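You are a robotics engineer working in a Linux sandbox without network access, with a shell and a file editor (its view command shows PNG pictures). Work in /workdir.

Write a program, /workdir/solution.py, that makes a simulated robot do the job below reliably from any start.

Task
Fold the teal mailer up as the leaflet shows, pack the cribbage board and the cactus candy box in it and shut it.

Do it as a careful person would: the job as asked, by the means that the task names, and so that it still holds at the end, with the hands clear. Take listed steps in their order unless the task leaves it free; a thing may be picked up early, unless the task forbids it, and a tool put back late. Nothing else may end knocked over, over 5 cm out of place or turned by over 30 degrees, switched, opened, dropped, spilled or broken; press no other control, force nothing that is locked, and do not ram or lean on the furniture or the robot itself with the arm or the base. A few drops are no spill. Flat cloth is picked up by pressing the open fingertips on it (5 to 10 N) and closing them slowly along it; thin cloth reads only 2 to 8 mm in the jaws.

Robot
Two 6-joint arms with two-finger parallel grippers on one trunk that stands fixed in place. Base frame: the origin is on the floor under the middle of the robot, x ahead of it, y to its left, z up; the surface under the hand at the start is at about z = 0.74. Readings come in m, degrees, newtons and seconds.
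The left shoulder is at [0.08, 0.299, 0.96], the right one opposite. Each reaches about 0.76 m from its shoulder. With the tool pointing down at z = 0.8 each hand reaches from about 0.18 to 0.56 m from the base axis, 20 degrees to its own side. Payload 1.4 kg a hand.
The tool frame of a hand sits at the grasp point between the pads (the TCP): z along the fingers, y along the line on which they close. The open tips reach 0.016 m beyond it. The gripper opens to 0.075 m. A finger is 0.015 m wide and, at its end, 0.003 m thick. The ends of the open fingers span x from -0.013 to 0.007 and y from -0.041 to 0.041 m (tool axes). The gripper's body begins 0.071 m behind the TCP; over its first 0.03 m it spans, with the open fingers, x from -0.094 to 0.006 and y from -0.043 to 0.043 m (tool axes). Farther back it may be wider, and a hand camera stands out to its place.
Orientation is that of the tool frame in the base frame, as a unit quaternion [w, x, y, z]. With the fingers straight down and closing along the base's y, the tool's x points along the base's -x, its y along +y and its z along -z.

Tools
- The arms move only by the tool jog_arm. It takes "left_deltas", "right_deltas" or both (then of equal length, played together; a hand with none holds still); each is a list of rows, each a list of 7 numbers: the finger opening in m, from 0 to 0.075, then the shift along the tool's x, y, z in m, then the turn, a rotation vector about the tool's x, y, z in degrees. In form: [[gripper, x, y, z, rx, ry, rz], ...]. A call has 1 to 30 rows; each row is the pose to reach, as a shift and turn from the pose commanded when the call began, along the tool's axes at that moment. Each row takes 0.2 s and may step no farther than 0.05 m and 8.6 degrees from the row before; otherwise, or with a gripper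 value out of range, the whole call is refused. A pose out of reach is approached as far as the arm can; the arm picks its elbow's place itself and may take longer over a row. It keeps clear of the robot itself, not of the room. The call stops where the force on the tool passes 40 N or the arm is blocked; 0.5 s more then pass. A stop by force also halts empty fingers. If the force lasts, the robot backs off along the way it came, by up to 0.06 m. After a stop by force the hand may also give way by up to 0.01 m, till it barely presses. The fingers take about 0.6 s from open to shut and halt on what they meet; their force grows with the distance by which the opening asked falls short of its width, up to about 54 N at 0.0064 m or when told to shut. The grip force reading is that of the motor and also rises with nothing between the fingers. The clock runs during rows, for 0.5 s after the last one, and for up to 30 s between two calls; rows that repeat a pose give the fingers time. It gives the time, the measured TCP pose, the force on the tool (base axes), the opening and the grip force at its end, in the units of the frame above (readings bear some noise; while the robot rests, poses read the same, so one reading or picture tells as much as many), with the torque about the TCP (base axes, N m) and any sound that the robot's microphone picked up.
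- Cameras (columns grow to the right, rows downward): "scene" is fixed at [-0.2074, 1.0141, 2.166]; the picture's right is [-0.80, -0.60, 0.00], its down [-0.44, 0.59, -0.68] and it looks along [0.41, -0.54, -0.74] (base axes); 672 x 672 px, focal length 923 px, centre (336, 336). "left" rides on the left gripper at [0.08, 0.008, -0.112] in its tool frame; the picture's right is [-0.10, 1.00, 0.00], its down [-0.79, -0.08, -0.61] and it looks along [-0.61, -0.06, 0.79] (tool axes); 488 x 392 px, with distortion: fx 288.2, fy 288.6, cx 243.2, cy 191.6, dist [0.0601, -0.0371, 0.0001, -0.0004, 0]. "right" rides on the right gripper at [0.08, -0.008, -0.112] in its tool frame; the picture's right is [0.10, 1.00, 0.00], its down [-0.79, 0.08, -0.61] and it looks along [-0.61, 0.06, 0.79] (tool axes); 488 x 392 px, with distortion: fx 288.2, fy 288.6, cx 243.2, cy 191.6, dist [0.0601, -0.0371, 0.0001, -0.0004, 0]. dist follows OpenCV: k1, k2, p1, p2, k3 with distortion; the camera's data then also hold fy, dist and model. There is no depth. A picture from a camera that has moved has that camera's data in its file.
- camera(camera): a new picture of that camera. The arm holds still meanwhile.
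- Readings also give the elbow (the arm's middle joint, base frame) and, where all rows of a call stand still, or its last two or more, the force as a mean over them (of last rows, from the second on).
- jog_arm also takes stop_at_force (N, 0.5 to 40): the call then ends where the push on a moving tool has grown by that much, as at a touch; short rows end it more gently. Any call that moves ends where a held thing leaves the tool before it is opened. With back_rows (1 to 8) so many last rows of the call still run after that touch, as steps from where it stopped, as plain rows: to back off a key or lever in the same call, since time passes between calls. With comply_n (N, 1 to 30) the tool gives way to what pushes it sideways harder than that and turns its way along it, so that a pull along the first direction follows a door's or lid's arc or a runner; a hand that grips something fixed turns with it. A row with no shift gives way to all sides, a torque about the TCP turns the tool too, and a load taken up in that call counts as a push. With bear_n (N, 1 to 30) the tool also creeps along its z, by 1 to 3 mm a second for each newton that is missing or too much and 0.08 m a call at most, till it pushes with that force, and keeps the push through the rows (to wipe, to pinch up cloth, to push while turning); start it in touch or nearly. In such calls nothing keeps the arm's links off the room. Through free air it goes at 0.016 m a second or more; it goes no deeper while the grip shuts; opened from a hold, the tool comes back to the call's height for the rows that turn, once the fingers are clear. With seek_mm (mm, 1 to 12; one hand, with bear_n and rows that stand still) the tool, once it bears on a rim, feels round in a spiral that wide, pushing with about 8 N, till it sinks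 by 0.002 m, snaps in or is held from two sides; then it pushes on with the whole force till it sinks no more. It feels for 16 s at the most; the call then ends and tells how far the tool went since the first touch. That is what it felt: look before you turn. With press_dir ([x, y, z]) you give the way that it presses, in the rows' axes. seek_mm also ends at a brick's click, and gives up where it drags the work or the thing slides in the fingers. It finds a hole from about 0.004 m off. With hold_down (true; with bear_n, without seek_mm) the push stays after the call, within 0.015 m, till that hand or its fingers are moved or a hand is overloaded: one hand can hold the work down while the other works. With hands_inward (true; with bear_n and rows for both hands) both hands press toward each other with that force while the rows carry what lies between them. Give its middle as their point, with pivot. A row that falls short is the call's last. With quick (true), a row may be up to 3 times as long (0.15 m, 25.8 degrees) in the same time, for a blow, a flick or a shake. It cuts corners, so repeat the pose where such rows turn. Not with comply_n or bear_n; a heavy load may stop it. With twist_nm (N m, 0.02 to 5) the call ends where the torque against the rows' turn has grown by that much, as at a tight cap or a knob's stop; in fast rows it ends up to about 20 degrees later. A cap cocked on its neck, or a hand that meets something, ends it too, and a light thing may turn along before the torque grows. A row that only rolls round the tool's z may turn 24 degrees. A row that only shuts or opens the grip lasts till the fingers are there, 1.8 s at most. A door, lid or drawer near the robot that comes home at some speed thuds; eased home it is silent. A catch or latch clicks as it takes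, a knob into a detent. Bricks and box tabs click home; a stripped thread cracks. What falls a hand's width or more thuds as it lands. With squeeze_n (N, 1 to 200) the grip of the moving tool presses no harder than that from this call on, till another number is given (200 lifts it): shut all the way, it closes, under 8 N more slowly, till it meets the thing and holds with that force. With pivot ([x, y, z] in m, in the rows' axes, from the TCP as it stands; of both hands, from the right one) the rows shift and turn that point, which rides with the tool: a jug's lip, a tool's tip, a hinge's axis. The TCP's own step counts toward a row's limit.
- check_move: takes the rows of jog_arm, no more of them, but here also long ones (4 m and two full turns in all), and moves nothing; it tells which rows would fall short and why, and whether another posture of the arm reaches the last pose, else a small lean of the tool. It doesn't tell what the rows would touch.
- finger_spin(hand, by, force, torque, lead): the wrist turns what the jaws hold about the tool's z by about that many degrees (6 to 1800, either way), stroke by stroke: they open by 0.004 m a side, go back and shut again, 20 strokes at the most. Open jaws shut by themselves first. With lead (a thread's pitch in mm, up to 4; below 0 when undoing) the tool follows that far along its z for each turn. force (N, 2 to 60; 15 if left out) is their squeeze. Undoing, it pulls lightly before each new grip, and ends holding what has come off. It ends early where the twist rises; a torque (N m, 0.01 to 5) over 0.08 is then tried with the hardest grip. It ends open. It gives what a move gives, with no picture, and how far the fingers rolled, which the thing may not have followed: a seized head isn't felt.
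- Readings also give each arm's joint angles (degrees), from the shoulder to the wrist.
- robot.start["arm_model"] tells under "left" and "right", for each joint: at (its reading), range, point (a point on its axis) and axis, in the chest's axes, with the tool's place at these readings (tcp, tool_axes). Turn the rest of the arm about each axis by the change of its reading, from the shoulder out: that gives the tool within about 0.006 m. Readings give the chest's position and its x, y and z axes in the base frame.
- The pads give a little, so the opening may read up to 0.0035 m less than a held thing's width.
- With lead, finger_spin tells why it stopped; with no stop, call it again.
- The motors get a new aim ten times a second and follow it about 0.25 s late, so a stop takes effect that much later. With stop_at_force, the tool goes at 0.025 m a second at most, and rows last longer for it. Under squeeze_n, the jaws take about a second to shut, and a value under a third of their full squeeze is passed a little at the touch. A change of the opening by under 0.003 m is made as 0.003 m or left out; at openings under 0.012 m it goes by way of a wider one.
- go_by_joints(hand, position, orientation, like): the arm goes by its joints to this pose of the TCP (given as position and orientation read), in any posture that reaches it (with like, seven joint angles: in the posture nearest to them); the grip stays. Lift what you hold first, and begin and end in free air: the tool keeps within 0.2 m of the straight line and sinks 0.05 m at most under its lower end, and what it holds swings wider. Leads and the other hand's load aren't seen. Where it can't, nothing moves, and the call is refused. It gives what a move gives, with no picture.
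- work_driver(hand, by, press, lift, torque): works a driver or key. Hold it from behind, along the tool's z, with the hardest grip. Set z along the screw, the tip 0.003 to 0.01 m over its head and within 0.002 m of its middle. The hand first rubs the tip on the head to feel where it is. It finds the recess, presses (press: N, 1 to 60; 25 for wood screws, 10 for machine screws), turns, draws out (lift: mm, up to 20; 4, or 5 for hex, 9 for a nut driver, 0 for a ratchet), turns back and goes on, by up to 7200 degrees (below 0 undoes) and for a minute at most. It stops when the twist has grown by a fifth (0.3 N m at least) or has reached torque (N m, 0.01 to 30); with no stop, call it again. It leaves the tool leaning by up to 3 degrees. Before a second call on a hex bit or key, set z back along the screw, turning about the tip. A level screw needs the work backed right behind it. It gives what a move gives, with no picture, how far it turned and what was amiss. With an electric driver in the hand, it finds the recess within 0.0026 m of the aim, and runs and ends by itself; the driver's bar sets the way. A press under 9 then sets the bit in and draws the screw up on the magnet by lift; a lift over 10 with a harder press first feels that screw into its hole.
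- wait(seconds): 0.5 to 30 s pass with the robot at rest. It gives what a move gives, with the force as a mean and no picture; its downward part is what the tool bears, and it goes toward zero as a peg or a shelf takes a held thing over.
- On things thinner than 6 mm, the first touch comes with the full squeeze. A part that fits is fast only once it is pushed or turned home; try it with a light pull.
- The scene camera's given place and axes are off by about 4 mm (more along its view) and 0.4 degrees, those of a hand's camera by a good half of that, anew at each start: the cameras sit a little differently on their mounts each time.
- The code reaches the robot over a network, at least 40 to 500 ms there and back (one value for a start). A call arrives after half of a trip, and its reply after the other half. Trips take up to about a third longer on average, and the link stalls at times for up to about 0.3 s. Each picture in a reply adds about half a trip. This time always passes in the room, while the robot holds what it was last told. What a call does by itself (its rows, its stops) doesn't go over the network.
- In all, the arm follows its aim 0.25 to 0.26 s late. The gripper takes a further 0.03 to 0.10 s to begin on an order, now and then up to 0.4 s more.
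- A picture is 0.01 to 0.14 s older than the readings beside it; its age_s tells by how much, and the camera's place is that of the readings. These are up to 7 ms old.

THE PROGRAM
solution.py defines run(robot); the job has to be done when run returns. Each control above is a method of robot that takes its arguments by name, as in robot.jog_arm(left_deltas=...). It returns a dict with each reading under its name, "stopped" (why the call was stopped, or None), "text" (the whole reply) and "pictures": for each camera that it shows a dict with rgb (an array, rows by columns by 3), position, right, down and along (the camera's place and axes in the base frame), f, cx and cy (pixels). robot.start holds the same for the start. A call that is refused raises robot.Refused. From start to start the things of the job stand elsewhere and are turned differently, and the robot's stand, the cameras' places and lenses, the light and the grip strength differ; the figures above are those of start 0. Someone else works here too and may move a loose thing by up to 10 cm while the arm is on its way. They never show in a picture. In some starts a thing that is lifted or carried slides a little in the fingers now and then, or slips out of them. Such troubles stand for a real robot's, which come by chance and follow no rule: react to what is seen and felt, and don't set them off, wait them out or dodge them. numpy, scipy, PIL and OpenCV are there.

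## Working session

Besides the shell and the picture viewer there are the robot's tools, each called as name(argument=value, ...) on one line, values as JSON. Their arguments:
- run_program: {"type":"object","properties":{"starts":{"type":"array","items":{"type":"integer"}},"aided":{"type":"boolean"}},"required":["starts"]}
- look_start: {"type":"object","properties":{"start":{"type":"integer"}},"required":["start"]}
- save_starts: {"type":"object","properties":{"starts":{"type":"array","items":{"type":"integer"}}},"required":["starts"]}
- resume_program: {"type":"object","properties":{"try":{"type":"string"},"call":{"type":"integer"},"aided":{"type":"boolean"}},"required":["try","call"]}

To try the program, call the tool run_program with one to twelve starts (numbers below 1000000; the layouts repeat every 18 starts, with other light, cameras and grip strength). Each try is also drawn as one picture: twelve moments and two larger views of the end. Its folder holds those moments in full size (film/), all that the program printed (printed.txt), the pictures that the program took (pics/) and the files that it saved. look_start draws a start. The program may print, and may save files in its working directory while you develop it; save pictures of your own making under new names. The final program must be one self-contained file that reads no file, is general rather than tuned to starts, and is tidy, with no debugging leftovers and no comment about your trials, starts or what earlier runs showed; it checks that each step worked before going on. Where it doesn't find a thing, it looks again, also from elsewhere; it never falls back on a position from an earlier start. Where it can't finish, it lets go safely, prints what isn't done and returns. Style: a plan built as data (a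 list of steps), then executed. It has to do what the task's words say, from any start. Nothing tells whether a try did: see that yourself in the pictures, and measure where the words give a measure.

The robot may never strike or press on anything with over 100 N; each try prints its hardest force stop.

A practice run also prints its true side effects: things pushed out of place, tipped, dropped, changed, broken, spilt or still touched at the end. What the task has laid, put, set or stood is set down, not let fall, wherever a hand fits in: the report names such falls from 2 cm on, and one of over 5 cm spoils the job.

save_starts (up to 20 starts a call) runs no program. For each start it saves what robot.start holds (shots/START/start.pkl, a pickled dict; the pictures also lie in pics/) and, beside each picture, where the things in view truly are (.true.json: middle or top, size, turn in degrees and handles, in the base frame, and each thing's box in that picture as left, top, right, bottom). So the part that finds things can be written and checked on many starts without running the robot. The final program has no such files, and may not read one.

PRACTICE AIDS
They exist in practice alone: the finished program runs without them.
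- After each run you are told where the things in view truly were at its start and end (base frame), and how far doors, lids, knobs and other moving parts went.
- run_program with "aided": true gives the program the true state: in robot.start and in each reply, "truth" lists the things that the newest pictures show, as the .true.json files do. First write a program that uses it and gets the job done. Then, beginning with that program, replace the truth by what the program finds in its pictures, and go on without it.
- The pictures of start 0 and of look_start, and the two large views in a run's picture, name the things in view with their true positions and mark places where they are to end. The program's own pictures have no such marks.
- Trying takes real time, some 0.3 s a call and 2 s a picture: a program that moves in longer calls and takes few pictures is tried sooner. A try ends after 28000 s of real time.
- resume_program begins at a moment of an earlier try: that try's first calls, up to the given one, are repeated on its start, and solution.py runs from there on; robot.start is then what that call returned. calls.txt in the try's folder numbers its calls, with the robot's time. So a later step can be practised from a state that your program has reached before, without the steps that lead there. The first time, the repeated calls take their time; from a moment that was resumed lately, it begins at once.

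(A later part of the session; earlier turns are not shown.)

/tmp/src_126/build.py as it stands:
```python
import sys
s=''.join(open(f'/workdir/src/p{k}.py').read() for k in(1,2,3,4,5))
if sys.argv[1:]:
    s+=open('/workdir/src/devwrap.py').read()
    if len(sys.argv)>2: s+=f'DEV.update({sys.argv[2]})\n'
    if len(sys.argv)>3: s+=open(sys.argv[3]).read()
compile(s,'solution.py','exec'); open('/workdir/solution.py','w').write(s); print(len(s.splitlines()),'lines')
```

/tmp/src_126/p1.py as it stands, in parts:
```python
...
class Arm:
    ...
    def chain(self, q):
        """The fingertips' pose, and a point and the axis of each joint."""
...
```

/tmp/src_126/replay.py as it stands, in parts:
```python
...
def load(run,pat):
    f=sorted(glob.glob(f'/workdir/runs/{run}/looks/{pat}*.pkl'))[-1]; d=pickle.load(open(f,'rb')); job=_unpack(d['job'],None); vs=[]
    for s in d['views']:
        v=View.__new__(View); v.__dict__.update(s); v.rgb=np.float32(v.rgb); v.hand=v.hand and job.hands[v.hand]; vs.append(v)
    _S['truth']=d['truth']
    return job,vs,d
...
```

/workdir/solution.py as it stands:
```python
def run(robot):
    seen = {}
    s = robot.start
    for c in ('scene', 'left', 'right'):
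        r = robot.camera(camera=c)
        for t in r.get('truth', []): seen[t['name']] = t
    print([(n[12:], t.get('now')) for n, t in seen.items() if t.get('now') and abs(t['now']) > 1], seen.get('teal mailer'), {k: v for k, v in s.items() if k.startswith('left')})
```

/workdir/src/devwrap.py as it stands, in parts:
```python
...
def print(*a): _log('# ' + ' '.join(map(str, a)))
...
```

```bash
cd /workdir; cat src/devwrap.py; cat sm lg; python3 src/build.py; cp solution.py /tmp/sol_pending.py; diff /tmp/src_126/p3.py src/p3.py | head -80; cat /tmp/v6.py
```

```text
# ======================================================================================== DEV WRAPPER (never in the final)
import os as _os, pickle as _pk, sys as _sys, glob as _glob, time as _time, traceback as _tb, copy as _copy
np.set_printoptions(precision=1, suppress=True, linewidth=220)
DEV = dict(stop=None, verbose=True, views=True, hook=None)
_S = dict(truth={}, n=0, shown={}, log=None, M=None, nview=0)
_TN = {'front': 'front wall', 'back': 'back wall', 'lid': 'lid', 'flap': 'tuck flap'}
for _s in ('left ', 'right '):
    _TN.update({_s + a: _s + b for a, b in (('front ear', 'front ear'), ('back ear', 'back ear'), ('outer', 'outer wall'),
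                                            ('top', 'wall top'), ('inner', 'inner wall'), ('wing', 'lid wing'))})
_SH = {c: ''.join(w[0] for w in c.split()) if ' ' in c else c[:2] for c in CREASES}
def _f(v, k=0): return '[' + ' '.join(f'{a:.{k}f}' for a in v) + ']'
def _log(t):
    _S['log'].write(t + '\n'); _S['log'].flush()
def _ta(): return {c: _S['truth']['teal mailer ' + n]['now'] for c, n in _TN.items() if 'teal mailer ' + n in _S['truth']}
def _tp(n):
    t = _S['truth'].get(n)
    return None if t is None else np.r_[1000 * np.array(t['centre'][:2]), t['yaw']]
def _state(job):
    t = _tp('teal mailer'); o = 'box' + _f(place_of(job.box))
    if t is not None:
        d = place_of(job.box) - t; d[2] = wrap(2 * d[2]) / 2; o += ' err' + _f(d)
    ta = _ta()
    return o + ' ' + ' '.join(f"{_SH[c]}={a:.0f}" + (f"({ta[c]:.0f})" if c in ta and abs(ta[c] - a) > 2.5 else '') for c, a in job.angles.items() if abs(a) > 2 or abs(ta.get(c, 0)) > 2)
def _caller():
    f = _sys._getframe(2)
    while f.f_code.co_name in ('go', 'play', 'send', 'call', '_send', '_call', 'follow', 'travel', 'look', '_look', 'run', '<genexpr>', '<listcomp>', 'view', '_view', '_inspect', 'inspect', '<lambda>'): f = f.f_back
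    return f'{f.f_code.co_name}:{f.f_lineno}'
_call0, _send0, _view0, _take0, _insp0, _item0, _best0, _fit0 = Job.call, Job.send, Job.view, Job.take_in, Job.inspect, Job.find_item, Job.best_place, Job.fit
def _call(job, tool, **k):
    _S['n'] += 1; t0 = _time.time()
    r = _call0(job, tool, **k)
    if tool == 'check_move':
        _S['tc'] = _S.get('tc', 0) + _time.time() - t0
        if 'every row is in reach' not in r['text']: _log('    CHECK ' + r['text'][:300])
        if not _S.get('ck1'): _S['ck1'] = 1; _log('    CHECK1 ' + str({a: str(b)[:80] for a, b in r.items()})[:600])
        return r
    for t in r.get('truth', []): _S['truth'][t['name']] = t
    ex = {a: b for a, b in r.items() if not a.startswith(('left_', 'right_', 'chest')) and a not in ('text', 'time', 'truth', 'pictures') and b and 'joints allow' not in a and 'stops so far' not in a}
    if ex: _log(f"    ! {str(ex)[:260]}")
    return r
def _send(job, *plans):
    rec = {}
    for hand, rows, learn in plans:
        q = hand.joints(); qs = []
        for pose, _ in [(hand.sent, 0)] + rows: q = hand.arm.solve(pose, q)[0]; qs.append(q)
        rec[hand] = dict(side=hand.side, n=_S['n'], cmd=np.array(qs), q0=hand.joints(), target=hand.target, heading=hand.heading, sag=hand.sag, snag=hand.snag, learn=learn, force=hand.force, grip=bool(hand.grip), load=bool(hand.load), who=_caller())
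    try:
        _send0(job, *plans)
        with open('moves.pkl', 'ab') as f:
            for hand, r in rec.items(): _pk.dump(dict(r, q=hand.joints(), n1=_S['n'], F=job.reading[hand.name + '_wrist_force'], T=job.reading[hand.name + '_torque']), f)
    finally:
        o = f"  {_S['n']} {_caller()}"
        for hand, _, _ in plans:
            p = hand.point(hand.contact); e = p - apply(hand.goal(), hand.contact)
            o += f" |{hand.name[0]}{_f(p)} e{_f(e)} F{_f(job.box[:3, :3].T @ job.reading[hand.name + '_wrist_force'])}"
            if rec[hand]['load']: o += f" top{max(p[2, 3] for p, _ in [r for h, rs, _ in plans if h is hand for r in rs]) - TABLE:.0f}"
            if hand.opening > 1 or hand.gap: o += f" g{hand.opening:.1f}/{job.reading[hand.name + '_finger_force']:.0f}"
            if hand.joint_margin(hand.joints()) < 3: o += ' Q' + _f(np.degrees(hand.joints()))
        t = _tp('teal mailer')
        if t is not None:
            t = np.r_[t, _S['truth']['teal mailer']['tilt']]
            if _S['M'] is None or (abs(t - _S['M']) > 2.5).any(): o += ' M' + _f(t); _S['M'] = t
        ch = {c: a for c, a in _ta().items() if abs(a - _S['shown'].get(c, 0)) > 2.5}; _S['shown'].update(ch)
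        _log(o + ' ' + ' '.join(f'{_SH[c]}={a:.0f}' for c, a in ch.items()))
def _view(job, hand=None, reply=None):
    v = _view0(job, hand, reply); v.n = _S['n']; return v
def _dump(job, kind, views, **k):
    if not DEV['views']: return
    _S['nview'] += 1; vs = []
    for v in views:
        v = _copy.copy(v); v.rgb = np.uint8(v.rgb); v.hand = v.hand and v.hand.side; vs.append(v.__dict__)
    _os.makedirs('looks', exist_ok=True)
    with open(f"looks/{_S['n']:03d}_{kind}.pkl", 'wb') as f: _pk.dump(dict(job=_pack(job), views=vs, truth=dict(_S['truth']), **k), f)
def _fit(job, views, est):
    r = _fit0(job, views, est); _S['fit'] = r[1:]; _S.setdefault('fits', []).append(r); return r
def _take(job, *views):
    before = [h.point() for h in job.hands.values()]
    if len(views) == 1: _dump(job, 'look', views)
    ok = _take0(job, *views)
    d = ' '.join(h.name[0] + _f(h.point() - b) for h, b in zip(job.hands.values(), before) if any(v.hand is h for v in views))
    _log(f"  {_S['n']} LOOK {''.join(v.hand.name[0] if v.hand else 's' for v in views)} {'' if ok else 'BAD '}{_S['fit'][0]:.0f}/{_S['fit'][1]:.0f} {d} {_state(job)}")
    return ok
def _inspect(job, hands, *outs):
    _S['fits'] = []; seen = []
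    def v(job, hand=None, reply=None):
        seen.append(_view(job, hand, reply))
        if len(seen) == len(hands): _dump(job, 'inspect', seen, outcomes=outs)
        return seen[-1]
    Job.view = v
    try: _insp0(job, hands, *outs)
    finally:
        Job.view = _view
        _log('    inspect ' + ' | '.join(' '.join(f'{_SH[c]}{b[0]:.0f}>{r[0].angles[c]:.0f}' for c, b in o.items()) + f' {r[1]:.0f}/{r[2]:.0f}' for o, r in zip(outs, _S['fits'])))
def _item(job, item, views, floor=TABLE, near=False):
    _dump(job, 'item' + item.name[1], views[-12:], name=item.name, floor=floor, near=near)
    ok = _item0(job, item, views, floor, near); t = _tp('cribbage board' if 'board' in item.name else 'cactus candy box')
    o = f"  {_S['n']} ITEM {item.name[:5]} {len(views)}v " + (_f(item.place) + (f' h{item.floor - TABLE:.0f}' if near else '') if ok else 'NOT FOUND')
    if t is not None:
        d = (item.place if ok else 0) - t; d[2] = wrap(2 * d[2]) / 2; o += ' err' + _f(d)
    _log(o); return ok
def _best(job, usual, stages, supports=()):
    p = _best0(job, usual, stages, supports)
    if _caller().split(':')[0] != 'pinch_place': _log(f'    place {_f(p)} usual {usual} strain {job.strain(lying(*p), stages):.2f}')
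    return p
Job.call, Job.send, Job.view, Job.take_in, Job.inspect, Job.find_item, Job.best_place, Job.fit = _call, _send, _view, _take, _inspect, _item, _best, _fit
def _pack(job):
    h = {s: {k: (tuple(v) if k == 'grip' and v else (v[0].name, v[1]) if k == 'load' and v else v) for k, v in hand.__dict__.items() if k not in ('job', 'arm')} for s, hand in job.hands.items()}
    return _copy.deepcopy(dict(hands=h, arms={s: hand.arm.__dict__ for s, hand in job.hands.items()}, est=job.estimate.__dict__, room=job.room.__dict__, done=job.done, n=_S['n'], truth=_S['truth'],
                items={n: {k: v for k, v in i.__dict__.items() if k != 'colour'} for n, i in job.items.items()},
                reading={k: v for k, v in job.reading.items() if k not in ('pictures', 'arm_model', 'truth')}))
def _unpack(d, robot):
    class R: start = _pk.load(open('/workdir/shots/0/start.pkl', 'rb'))
    job = Job(R); job.robot = robot; job.reading = d['reading']; job.done = d['done']
    job.estimate.__dict__.update(d['est']); job.room.__dict__.update(d['room'])
    for n, i in d['items'].items(): job.items[n].__dict__.update(i)
    for s, h in d['hands'].items():
        hand = job.hands[s]; hand.__dict__.update(h); hand.arm.__dict__.update(d['arms'][s])
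        if hand.grip: hand.grip = Grip(*hand.grip)
        if hand.load: hand.load = job.items[hand.load[0]], hand.load[1]
    _S['n'] = d['n']; _S['truth'] = d['truth']
    return job
def _key(r): return np.r_[r['time'], r['left_joint angles'], r['right_joint angles']]
class _Stop(BaseException): pass
def ckpt(job, name):
    _os.makedirs('/workdir/ck2', exist_ok=True)
    with open(f"/workdir/ck2/{job.reading['time']:08.1f}_{_os.getpid()}_{int(_time.time())}.pkl", 'wb') as f: _pk.dump(_pack(job), f)
    _log(f"== {name} | call {_S['n']} t={job.reading['time']:.0f} real={_time.time() - _S['t0']:.0f} cpu={_time.process_time():.0f} chk={_S.get('tc', 0):.0f} | {_state(job)}")
def _wrap(step):
    def action(job):
        ckpt(job, step.name)
        if DEV['stop'] and DEV['stop'] in step.name: raise _Stop
        try: step.action(job)
        except Trouble as t:
            _log(f'  TROUBLE {t}')
            _S['troubles'] = _S.get('troubles', 0) + 1
            if _S['troubles'] >= DEV.get('halt', 99): raise _Stop
            raise
    return step._replace(action=action)
PLAN = [_wrap(s) for s in PLAN]
_print = print
def print(*a): _log('# ' + ' '.join(map(str, a)))
def run(robot):
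    _S['log'] = open('log.txt', 'w'); _S['t0'] = _time.time()
    if robot.start['time'] > 1:
        t = robot.start['time']; fs = [f for f in _glob.glob('/workdir/ck2/*.pkl') if abs(float(_os.path.basename(f).split('_')[0]) - t) < 3]
        ds = [_pk.load(open(f, 'rb')) for f in sorted(fs, key=_os.path.getmtime)]
        d = min(ds, key=lambda d: abs(_key(d['reading']) - _key(robot.start)).sum())
        _log(f"resumed at {d['n']} mismatch {abs(_key(d['reading']) - _key(robot.start)).sum():.1f}"); job = _unpack(d, robot)
    else:
        job = Job(robot)
        for t in robot.start.get('truth', []): _S['truth'][t['name']] = t
    try:
        if DEV['hook']: DEV['hook'](job); ckpt(job, 'hook done')
        else:
            left = work(job); attempt(clear_hands, job); ckpt(job, 'END')
            _print('not done: ' + left[0].name if left else 'DONE')
    except _Stop: _print('stopped')
    except Exception: _log(_tb.format_exc()); _print(_tb.format_exc()[-600:])
    _print(_state(job))
#!/usr/bin/env python3
import sys,glob,re
for d in sorted(glob.glob(f'/workdir/runs/{sys.argv[1]}*'),key=lambda d:(d.split('_')[0],int(d.split('start')[1]))):
    L=open(d+'/log.txt').read().splitlines(); out=[]; n=0; last=None; bad=0
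    for l in L:
        m=re.match(r'\s+(\d+) ',l)
        if m: n=int(m.group(1))
        if l.startswith('=='):
            name=l[3:].split(' |')[0]; c=re.search(r'call (\d+)',l).group(1)
            sh=''.join(w[0] if w not in('left','right') else w[0].upper() for w in name.replace("lid's",'').split() if w not in('the','in','over','home'))
            out.append(f'{sh}{c}' if sh!=last else f'+{c}'); last=sh
        elif 'TROUBLE' in l: out.append(f'[!{n} {l.split("TROUBLE ")[1][:70]}]')
        elif l.startswith('#   ') and not any(l[4:40] in o for o in out[-1:]): out.append(f'[r!{n} {l[4:70]}]')
        elif 'BAD' in l: out.append(f'b{n}')
        elif "'heard'" in l: out.append('<'+re.search(r"'heard': '([^']*)'",l).group(1)+f'{n}>')
        elif 'Traceback' in l: out.append('CRASH '+L[-3][:150])
    t=[l for l in L if l.startswith('==')][-1]
    print(d.split('/')[-1],re.search(r't=\d+ real=\d+ cpu=\d+',t).group(0),' '.join(out))
#!/bin/bash
# lg RUN [from-call [to-call]] : compact log
f=$(ls -d /workdir/runs/$1* | tail -1)/log.txt
awk -v a=${2:-0} -v b=${3:-99999} '{ if ($1 ~ /^[0-9]+$/) n=$1; if (n>=a && n<=b) print }' $f | grep -v '^# [a-z]' | sed -E "s/ (lfe|lbe|rfe|rbe|lo|ro)=(89|90|91)( |$)/ /g; s/ (lfe|lbe|rfe|rbe|lo|ro)=(89|90|91)( |$)/ /g; s/ (lt|rt)=8[3-6](\(8[0-9]\))? (li|ri)=9[3-5](\(9[0-9]\))?//g; s/:[0-9]+ \|/ |/; s/-0([] ])/0\1/g; s/^  //" | cut -c1-${W:-190}
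2305 lines
62c62
<         mask = np.zeros_like(maybe)
---
>         mask, largest = np.zeros_like(maybe), self.size * (1 + 45 / (camera[2, 3] - TABLE)) ** 2 + 40
67c67
<             if 12 < width < self.size[1] + 45 and length < self.size[0] + 50 and sure[patch > 0].mean() > .15:
---
>             if 12 < width < largest[1] and length < largest[0] and sure[patch > 0].mean() > .15:
506c506
<         near = place_of(self.box) + self.random.normal(0, (50, 50, 15), (150, 3))
---
>         near = np.r_[place_of(self.box), TABLE] + self.random.normal(0, (50, 50, 15, 0), (150, 4))
510c510,511
<             self.estimate.move_box(20, 5, matcher.best(self.random, seeds, (35, 35, 10), 120 if anywhere else 40))
---
>             place = matcher.best(self.random, seeds, np.diag([35, 35, 10, 0]), 120 if anywhere else 40)
>             self.estimate.move_box(20, 5, place)
516,517c517,521
<     def find_item(self, item, views, floor=TABLE):
<         """Searches the pictures for an item; tells whether it was found."""
---
>     def find_item(self, item, views, floor=TABLE, near=False):
>         """Searches the pictures for an item; tells whether it was found.
> 
>         From `near`, its size in the picture gives its height too, which makes up for the error of a stretched arm.
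>         """
522,523c526,530
<         matcher = Matcher(*zip(*sights), item.top, item.shape, floor)
<         place = matcher.best(self.random, matcher.seeds(self.random, 250), (15, 15, 12), 50)
---
>         matcher = Matcher(*zip(*sights), item.top, item.shape, 1 if near else 2)
>         place = matcher.best(self.random, matcher.seeds(self.random, 250, floor), np.diag([15, 15, 12, 0]), 50)
>         if near:
>             ray = np.insert(lying(*place)[:3, 3] - sights[0][1][:3, 3], 2, 0)
>             place = matcher.best(self.random, [place], np.r_[np.diag([5, 5, 3, 0]), [ray / 8]], 60)
529c536
<         item.place, item.floor = place, floor
---
>         item.place, item.floor = place[:3], place[3]
exec(open('/workdir/src/replay.py').read())
import re,time
np.set_printoptions(precision=0,suppress=True,linewidth=200)
res={}
for d_ in sorted(glob.glob('/workdir/runs/12[57]_start*')+glob.glob('/workdir/runs/123_start*')):
    L=open(d_+'/log.txt').read().splitlines(); run=d_.split('/')[-1]; step=''
    for a,b in zip(L,L[1:]):
        if a.startswith('=='): step=a[3:7]
        m=re.match(r'\s+(\d+) ITEM (\w+) 1v',b)
        if m and 'approach' in a and not(run=='127_start103' and int(m.group(1))>62):
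            job,vs,d=load(run,'%03d_item'%int(m.group(1))); it=job.items[d['name']]
            t0=time.time(); ok=job.find_item(it,vs,d['floor'],True); dt=time.time()-t0
            t=_tp('cribbage board' if 'board' in it.name else 'cactus candy box'); e=it.place-t; e[2]=wrap(2*e[2])/2
            lean=np.degrees(np.arccos(-vs[0].hand.at()[2,2]))
            if ok: res.setdefault((step,it.name),[]).append(it.floor-d['floor'])
            if lean>12 or not ok or abs(it.floor-d['floor'])>14: print(run,m.group(1),step,it.name[:4],ok,'lean %.0f h %.0f'%(lean,it.floor-d['floor']),e,'was',b.split('err')[-1],'%.1fs'%dt)
for k,v in res.items(): print(k,len(v),'mean %.1f sd %.1f'%(np.mean(v),np.std(v)),np.sort(v))
```

```bash
cd /workdir; cat src/replay.py; cat runs/126_start104/printed.txt | head -30; cat > /tmp/e1.py <<'E'
exec(open('/workdir/src/replay.py').read())
st=_pk.load(open('/workdir/shots/0/start.pkl','rb'))
a=Arm(st,'left'); print(np.degrees(a.low),np.degrees(a.high))
for e in range(0,50,5):
    q=rad([0,60,e,50,90,0]); _,p,ax=a.chain(q); print(e, round(norm(p[3]-p[1]),1))
E
python3 /tmp/e1.py
```

```text
import os,sys,glob,pickle
os.environ['OMP_NUM_THREADS']='1'
exec(compile(''.join(open(f'/workdir/src/p{k}.py').read() for k in(1,2,3,4,5)),'/workdir/solution.py','exec'))
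_src=open('/workdir/src/devwrap.py').read()
exec(_src.replace('Job.call, Job.send, Job.view, Job.take_in, Job.inspect, Job.find_item, Job.best_place, Job.fit = _call','_ = _call').replace('_print = print\ndef print','def _p'))
def load(run,pat):
    f=sorted(glob.glob(f'/workdir/runs/{run}/looks/{pat}*.pkl'))[-1]; d=pickle.load(open(f,'rb')); job=_unpack(d['job'],None); vs=[]
    for s in d['views']:
        v=View.__new__(View); v.__dict__.update(s); v.rgb=np.float32(v.rgb); v.hand=v.hand and job.hands[v.hand]; vs.append(v)
    _S['truth']=d['truth']
    return job,vs,d
def draw(view,est=None,mask=None,scale=1):
    im=np.clip(255*(view.rgb/255)**.8,0,255).astype(np.uint8); im[view.hidden]=im[view.hidden]//2+(40,0,0)
    if mask is not None: im[mask]=(0,255,0)
    im=cv2.resize(im,None,fx=scale,fy=scale,interpolation=cv2.INTER_CUBIC)
    if est is not None:
        for p in est.outline(view)[0]: cv2.circle(im,tuple(np.round((p+.5)*scale-.5).astype(int).tolist()),1 if scale>1 else 0,(255,255,0),-1)
    return im
def show(ims,cols=3,h=None):
    h=h or min(i.shape[0] for i in ims); ims=[cv2.resize(i,(i.shape[1]*h//i.shape[0],h),interpolation=cv2.INTER_AREA) for i in ims]
    rows=[np.hstack(ims[k:k+cols]) for k in range(0,len(ims),cols)]; w=max(r.shape[1] for r in rows)
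    cv2.imwrite('/workdir/pics/m.png',np.vstack([np.pad(r,((0,0),(0,w-r.shape[1]),(0,0))) for r in rows])[...,::-1])
find the mailer and the items
put the cribbage board aside
  the left hand cannot reach
  the left hand cannot reach
  the left hand cannot reach
  the left hand cannot reach
put the cribbage board aside
  the left hand cannot reach
put the cribbage board aside
put the cribbage board aside
put the candy box aside
slide the blank into place
slide the blank into place
lift the front wall
lift the front wall
lift the front wall
lift the front wall
  a move was stopped: stopped in row 2 (left hand): the force on the tool passed its limit at 40 N (the readings are from after the stop); the commanded pose is now the measured one
lift the front wall
lift the front wall
raise the front wall
make the front wall stay up
raise the back wall
make the back wall stay up
  the left hand has missed the back wall
  the mailer does not look as it should
  the mailer does not look as it should
  the mailer does not look as it should
fold the right back ear in
  the mailer is not to be seen
[-148.  -88.    2.  -88.    2. -118.] [173. 118. 175.  88. 178. 118.]
0 512.5
5 514.8
10 516.0
15 516.2
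20 515.5
25 513.8
30 511.1
35 507.4
40 502.8
45 497.2
```

```bash
cd /workdir; ./sm 127; W=170 ./lg 127_start100 870 1010 | head -90
```

```text
127_start100 t=1142 real=900 cpu=162 fmai0 pcba17 +39 [!52 a move was stopped: stopped in row 9 (right hand): the held thing left] [r!67 the candy box is not in the hand] +82 sbip104 +127 +146 lfw165 +200 +224 +246 rfw268 mfwsu290 rbw315 mbwsu356 fRbe381 +418 fRfe444 rRsw470 b559 b559 b559 [!559 the mailer does not look as it should] +578 b609 pRt634 <click643> fLbe659 fLfe708 rLsw734 <click781> pLt792 pcb829 +860 b876 fLw893 [!908 the arm would meet the robot's body] +923 [!929 the arm would meet the robot's body] +944 b947 [!949 the mailer is not where it was] +964 [!965 the arm would meet the robot's body] +976 [!977 the arm would meet the robot's body] E996
127_start103 t=298 real=230 cpu=89 fmai0 pcba17 +39 [!63 the cribbage board is not where it seemed to be] +78 [!102 the cribbage board is not where it seemed to be] +117 [!141 the cribbage board is not where it seemed to be] +156 [!180 the cribbage board is not where it seemed to be] +195 [!219 the cribbage board is not where it seemed to be] +234 [!258 the cribbage board is not where it seemed to be] +273 [!297 the cribbage board is not where it seemed to be] E320
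127_start104 t=1019 real=811 cpu=125 fmai0 b3 b17 pcba17 +39 sbip61 +84 lfw103 +138 +165 +187 +211 rfw233 mfwsu255 rbw280 mbwsu321 fRbe348 fRfe385 rRsw411 b467 <click477> pRt488 fLbe511 fLfe560 rLsw586 b619 <click633> pLt642 pcb679 +710 fLw741 fRw776 btf825 sl865 E905
871 pick_up |r[448 -91 3] e[0 2 -1] F[0 0 -3] top43 g54.6/50 
873 pack |r[228 -30 5] e[-1 -3 -4] F[1 0 0] top96 g54.6/51 
875 pack |r[183 -29 71] e[-1 -2 -3] F[1 0 -2] top111 g54.6/51 
876 LOOK r BAD 24/61 r[0 0 0] box[328 47 -85] err[2 4 0] fr=90 ba=89 li=-6 lt=87(94) li=91(85) rt=87(91) ri=91(88) rw=35(32)
878 LOOK rls 209/284 l[1 3 0] r[2 -1 0] box[327 47 -85] err[1 4 0] fr=90 ba=89 li=-7 lt=87(94) li=91(85) rt=87(91) ri=91(88) rw=35(32)
880 pack |r[23 -6 62] e[0 -1 -2] F[3 -2 -2] top110 g54.6/50 
882 set_down |r[26 8 4] e[2 1 -2] F[-1 0 -1] top76 g54.6/51 
884 set_down |r[24 9 -8] e[0 1 0] F[0 0 1] top33 g54.6/50 
886 set_down |r[24 9 -8] e[1 2 0] F[1 -1 1] top24 g64.5/0 
888 set_down |r[23 -4 77] e[-1 2 -1] F[0 1 -1] g64.5/0 
889 LOOK r 40/50 r[1 2 0] box[324 47 -84] err[0 4 1] fr=90 ba=89 li=-7 lt=87(94) li=91(85) rt=87(91) ri=91(88) rw=35(32)
891 pack |r[174 -39 97] e[-1 0 -1] F[-1 0 -1] g64.5/0 
893 rest |r[350 -95 158] e[0 0 2] F[0 0 0] g64.5/0 
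893 ITEM candy 1v [327 51 -84] err[1 5 1]
== fold the lid's left wing in | call 893 t=1036 real=826 cpu=134 chk=127 | box[324 47 -84] err[0 4 1] fr=90 ba=89 li=-7 lt=87(94) li=91(85) rt=87(91) ri=91(88) rw=35(32)
895 take_hold |r[78 -53 94] e[0 -1 0] F[0 0 1] g30.6/0 
896 LOOK r 91/118 r[0 1 0] box[324 48 -84] err[0 5 1] fr=90 ba=88 li=-7 lt=87(94) li=91(85) rt=87(91) ri=91(88) rw=35(32)
898 take_hold |r[69 -53 82] e[1 -1 0] F[0 0 1] g30.6/0 
900 take_hold |r[40 -52 41] e[0 0 -1] F[0 -1 0] g30.6/0 
902 take_hold |r[40 -51 41] e[0 1 -1] F[0 0 0] g2.6/51 
  place [325 79 -114] usual (325, 79, -114) strain 0.00
904 carry |r[40 -51 -1] e[0 1 -1] F[2 -2 1] g2.6/51 
906 carry |r[-23 -65 -1] e[-1 -4 -1] F[2 -1 1] g2.6/51 M[318 77 -113 0] fr=91
907 LOOK r 55/69 r[-3 5 0] box[319 80 -113] err[1 3 0] fr=89 ba=88 li=-7 lt=87(94) li=91(85) rt=87(91) ri=91(88) rw=35(32)
  CHECK right hand would fall short: row 1, 2 (row 1: the arm would meet the robot's body; short by 0.006 m and 1.0 degrees; no clear posture reaches the last pose from h
908 station |r[38 -50 41] e[0 0 0] F[2 0 1] g2.6/51 
TROUBLE the arm would meet the robot's body
#   the arm would meet the robot's body
910 clear_hands |l[-203 -115 191] e[0 0 0] F[1 -1 -1] g51.0/0 
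912 clear_hands |r[38 -51 41] e[-1 -1 1] F[1 0 -1] g2.6/51 
914 let_go |r[37 -51 42] e[-1 -1 1] F[1 0 1] g29.6/0 
916 let_go |r[78 -51 99] e[0 -1 0] F[-2 0 0] g29.6/0 
918 rest |l[-201 -116 190] e[0 -1 0] F[0 -1 -1] g51.0/0 
920 rest |r[371 124 189] e[0 0 -1] F[0 -1 -1] g29.6/0 
923 LOOK lrs 251/345 l[2 0 1] r[-1 4 -1] box[317 81 -113] err[-1 3 0] fr=89 ba=88 li=-6 lt=87(94) li=91(85) rt=87(91) ri=91(88) rw=32
  inspect  252/346 |  252/346 |  252/346 |  252/346
== fold the lid's left wing in | call 923 t=1064 real=849 cpu=141 chk=129 | box[317 81 -113] err[-1 3 0] fr=89 ba=88 li=-6 lt=87(94) li=91(85) rt=87(91) ri=91(88) rw=32
925 take_hold |r[77 -54 95] e[0 0 0] F[2 0 0] g29.6/0 
926 LOOK r 92/133 r[1 -1 0] box[317 81 -113] err[-1 3 0] fr=89 ba=89 li=-6 fl=-2 lt=87(94) li=91(85) rt=87(91) ri=91(88) rw=32
928 take_hold |r[68 -53 83] e[-1 -1 0] F[1 0 0] g29.6/0 
  CHECK right hand would fall short: row 2, 3, 4 (row 2: the arm would meet the robot's body; short by 0.011 m and 0.0 degrees; another posture of the arm reaches the las
929 take_hold |r[68 -53 83] e[0 0 0] F[1 0 0] g29.6/0 
TROUBLE the arm would meet the robot's body
#   the arm would meet the robot's body
931 clear_hands |l[-199 -114 192] e[0 0 0] F[0 1 0] g51.0/0 
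933 clear_hands |r[67 -54 83] e[-1 -1 0] F[1 0 1] g29.6/0 
935 clear_hands |r[66 -54 83] e[-2 -1 0] F[1 -1 1] g54.6/0 
937 clear_hands |r[107 -53 142] e[-1 1 1] F[-1 0 0] g54.6/0 
939 rest |l[-200 -114 192] e[0 1 1] F[0 0 1] g51.0/0 
941 rest |r[371 127 190] e[0 -1 0] F[0 2 0] g54.6/0 
944 LOOK lrs 253/365 l[0 -1 0] r[0 2 -1] box[317 81 -113] err[-1 3 0] fr=89 ba=89 li=-5 lt=87(94) li=91(85) rt=87(91) ri=91(88) rw=31
  inspect  257/366 |  257/366 |  257/366 |  257/366
== fold the lid's left wing in | call 944 t=1089 real=864 cpu=148 chk=132 | box[317 81 -113] err[-1 3 0] fr=89 ba=89 li=-5 lt=87(94) li=91(85) rt=87(91) ri=91(88) rw=31
946 take_hold |r[77 -53 93] e[0 1 -2] F[0 1 1] g29.6/0 M[292 133 -138 0] ba=91 li=2 rw=45
947 LOOK r BAD 0/120 r[0 0 0] box[317 81 -113] err[25 -52 25] fr=89 ba=89(91) li=-5(2) lt=87(94) li=91(85) rt=87(91) ri=91(88) rw=31(45)
949 LOOK rls 417/481 l[3 -3 0] r[2 1 2] box[291 137 -138] err[-1 4 0] fr=89 ba=89 li=5(2) lt=87(94) li=91(85) lw=3 rt=87(91) ri=91(88) rw=31(45)
TROUBLE the mailer is not where it was
#   the mailer is not where it was
951 clear_hands |l[-115 -129 192] e[1 0 0] F[0 0 0] g51.0/0 
953 clear_hands |r[112 43 94] e[0 0 0] F[1 0 1] g29.6/0 
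955 clear_hands |r[112 43 94] e[0 0 0] F[1 0 2] g54.6/0 
957 clear_hands |r[148 58 152] e[-1 -1 0] F[0 0 -1] g54.6/0 li=-2 rw=42
959 rest |l[-115 -129 188] e[1 0 -2] F[0 0 0] g51.0/0 
961 rest |r[304 330 191] e[1 1 1] F[0 0 -1] g54.6/0 
964 LOOK lrs 253/311 l[3 0 0] r[-9 10 -2] box[290 139 -139] err[-1 5 0] fr=89 ba=89 lt=87(94) li=91(85) lw=4(1) rt=87(91) ri=91(88) rw=44
  inspect  253/311 |  253/311 |  253/311 |  253/311
== fold the lid's left wing in | call 964 t=1112 real=881 cpu=154 chk=134 | box[290 139 -139] err[-1 5 0] fr=89 ba=89 lt=87(94) li=91(85) lw=4(1) rt=87(91) ri=91(88) rw=4
  CHECK right hand would fall short: row 19, 20 (row 19: the arm would meet the robot's body; short by 0.017 m and 0.0 degrees; no clear posture reaches the last pose fro
965 take_hold |r[296 340 189] e[0 0 0] F[0 0 -1] g54.6/0 
TROUBLE the arm would meet the robot's body
#   the arm would meet the robot's body
967 clear_hands |l[-111 -130 188] e[0 0 0] F[0 0 0] g51.0/0 
969 clear_hands |r[294 341 189] e[-1 1 0] F[0 0 -1] g54.6/0 
971 rest |l[-112 -130 190] e[1 0 0] F[0 -1 -1] g51.0/0 
973 rest |r[293 340 189] e[-1 1 -1] F[0 -1 1] g54.6/0 
976 LOOK lrs 256/312 l[1 1 0] r[2 -1 0] box[290 139 -139] err[-1 5 0] fr=89 ba=89 fl=-2(1) lt=87(94) li=91(85) lw=4(1) rt=87(91) ri=91(88) rw=44(42)
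  inspect  256/312 |  256/312 |  256/312 |  256/312
== fold the lid's left wing in | call 976 t=1123 real=889 cpu=158 chk=136 | box[290 139 -139] err[-1 5 0] fr=89 ba=89 fl=-2(1) lt=87(94) li=91(85) lw=4(1) rt=87(91) ri=91
  CHECK right hand would fall short: row 16, 17 (row 16: the arm would meet the robot's body; short by 0.021 m and 2.0 degrees; no clear posture reaches the last pose fro
977 take_hold |r[295 339 189] e[0 0 0] F[0 -1 1] g54.6/0 
TROUBLE the arm would meet the robot's body
#   the arm would meet the robot's body
979 clear_hands |l[-111 -129 190] e[0 0 0] F[0 0 -1] g51.0/0 
981 clear_hands |r[294 339 189] e[-1 0 0] F[2 1 0] g54.6/0 
983 rest |l[-113 -128 191] e[-1 1 1] F[0 0 -1] g51.0/0 
985 rest |r[296 338 190] e[0 0 0] F[0 -1 0] g54.6/0 
988 LOOK lrs 259/312 l[0 0 0] r[0 0 0] box[290 139 -139] err[-1 5 0] fr=89 ba=89 fl=-3(1) lt=87(94) li=91(85) lw=4(1) rt=87(91) ri=91(88) rw=44
  inspect  259/312 |  259/312 |  259/312 |  259/312
990 clear_hands |l[-114 -127 193] e[-1 1 1] F[0 0 0] g51.0/0 
992 clear_hands |r[295 338 190] e[0 0 0] F[0 -1 0] g54.6/0 
```

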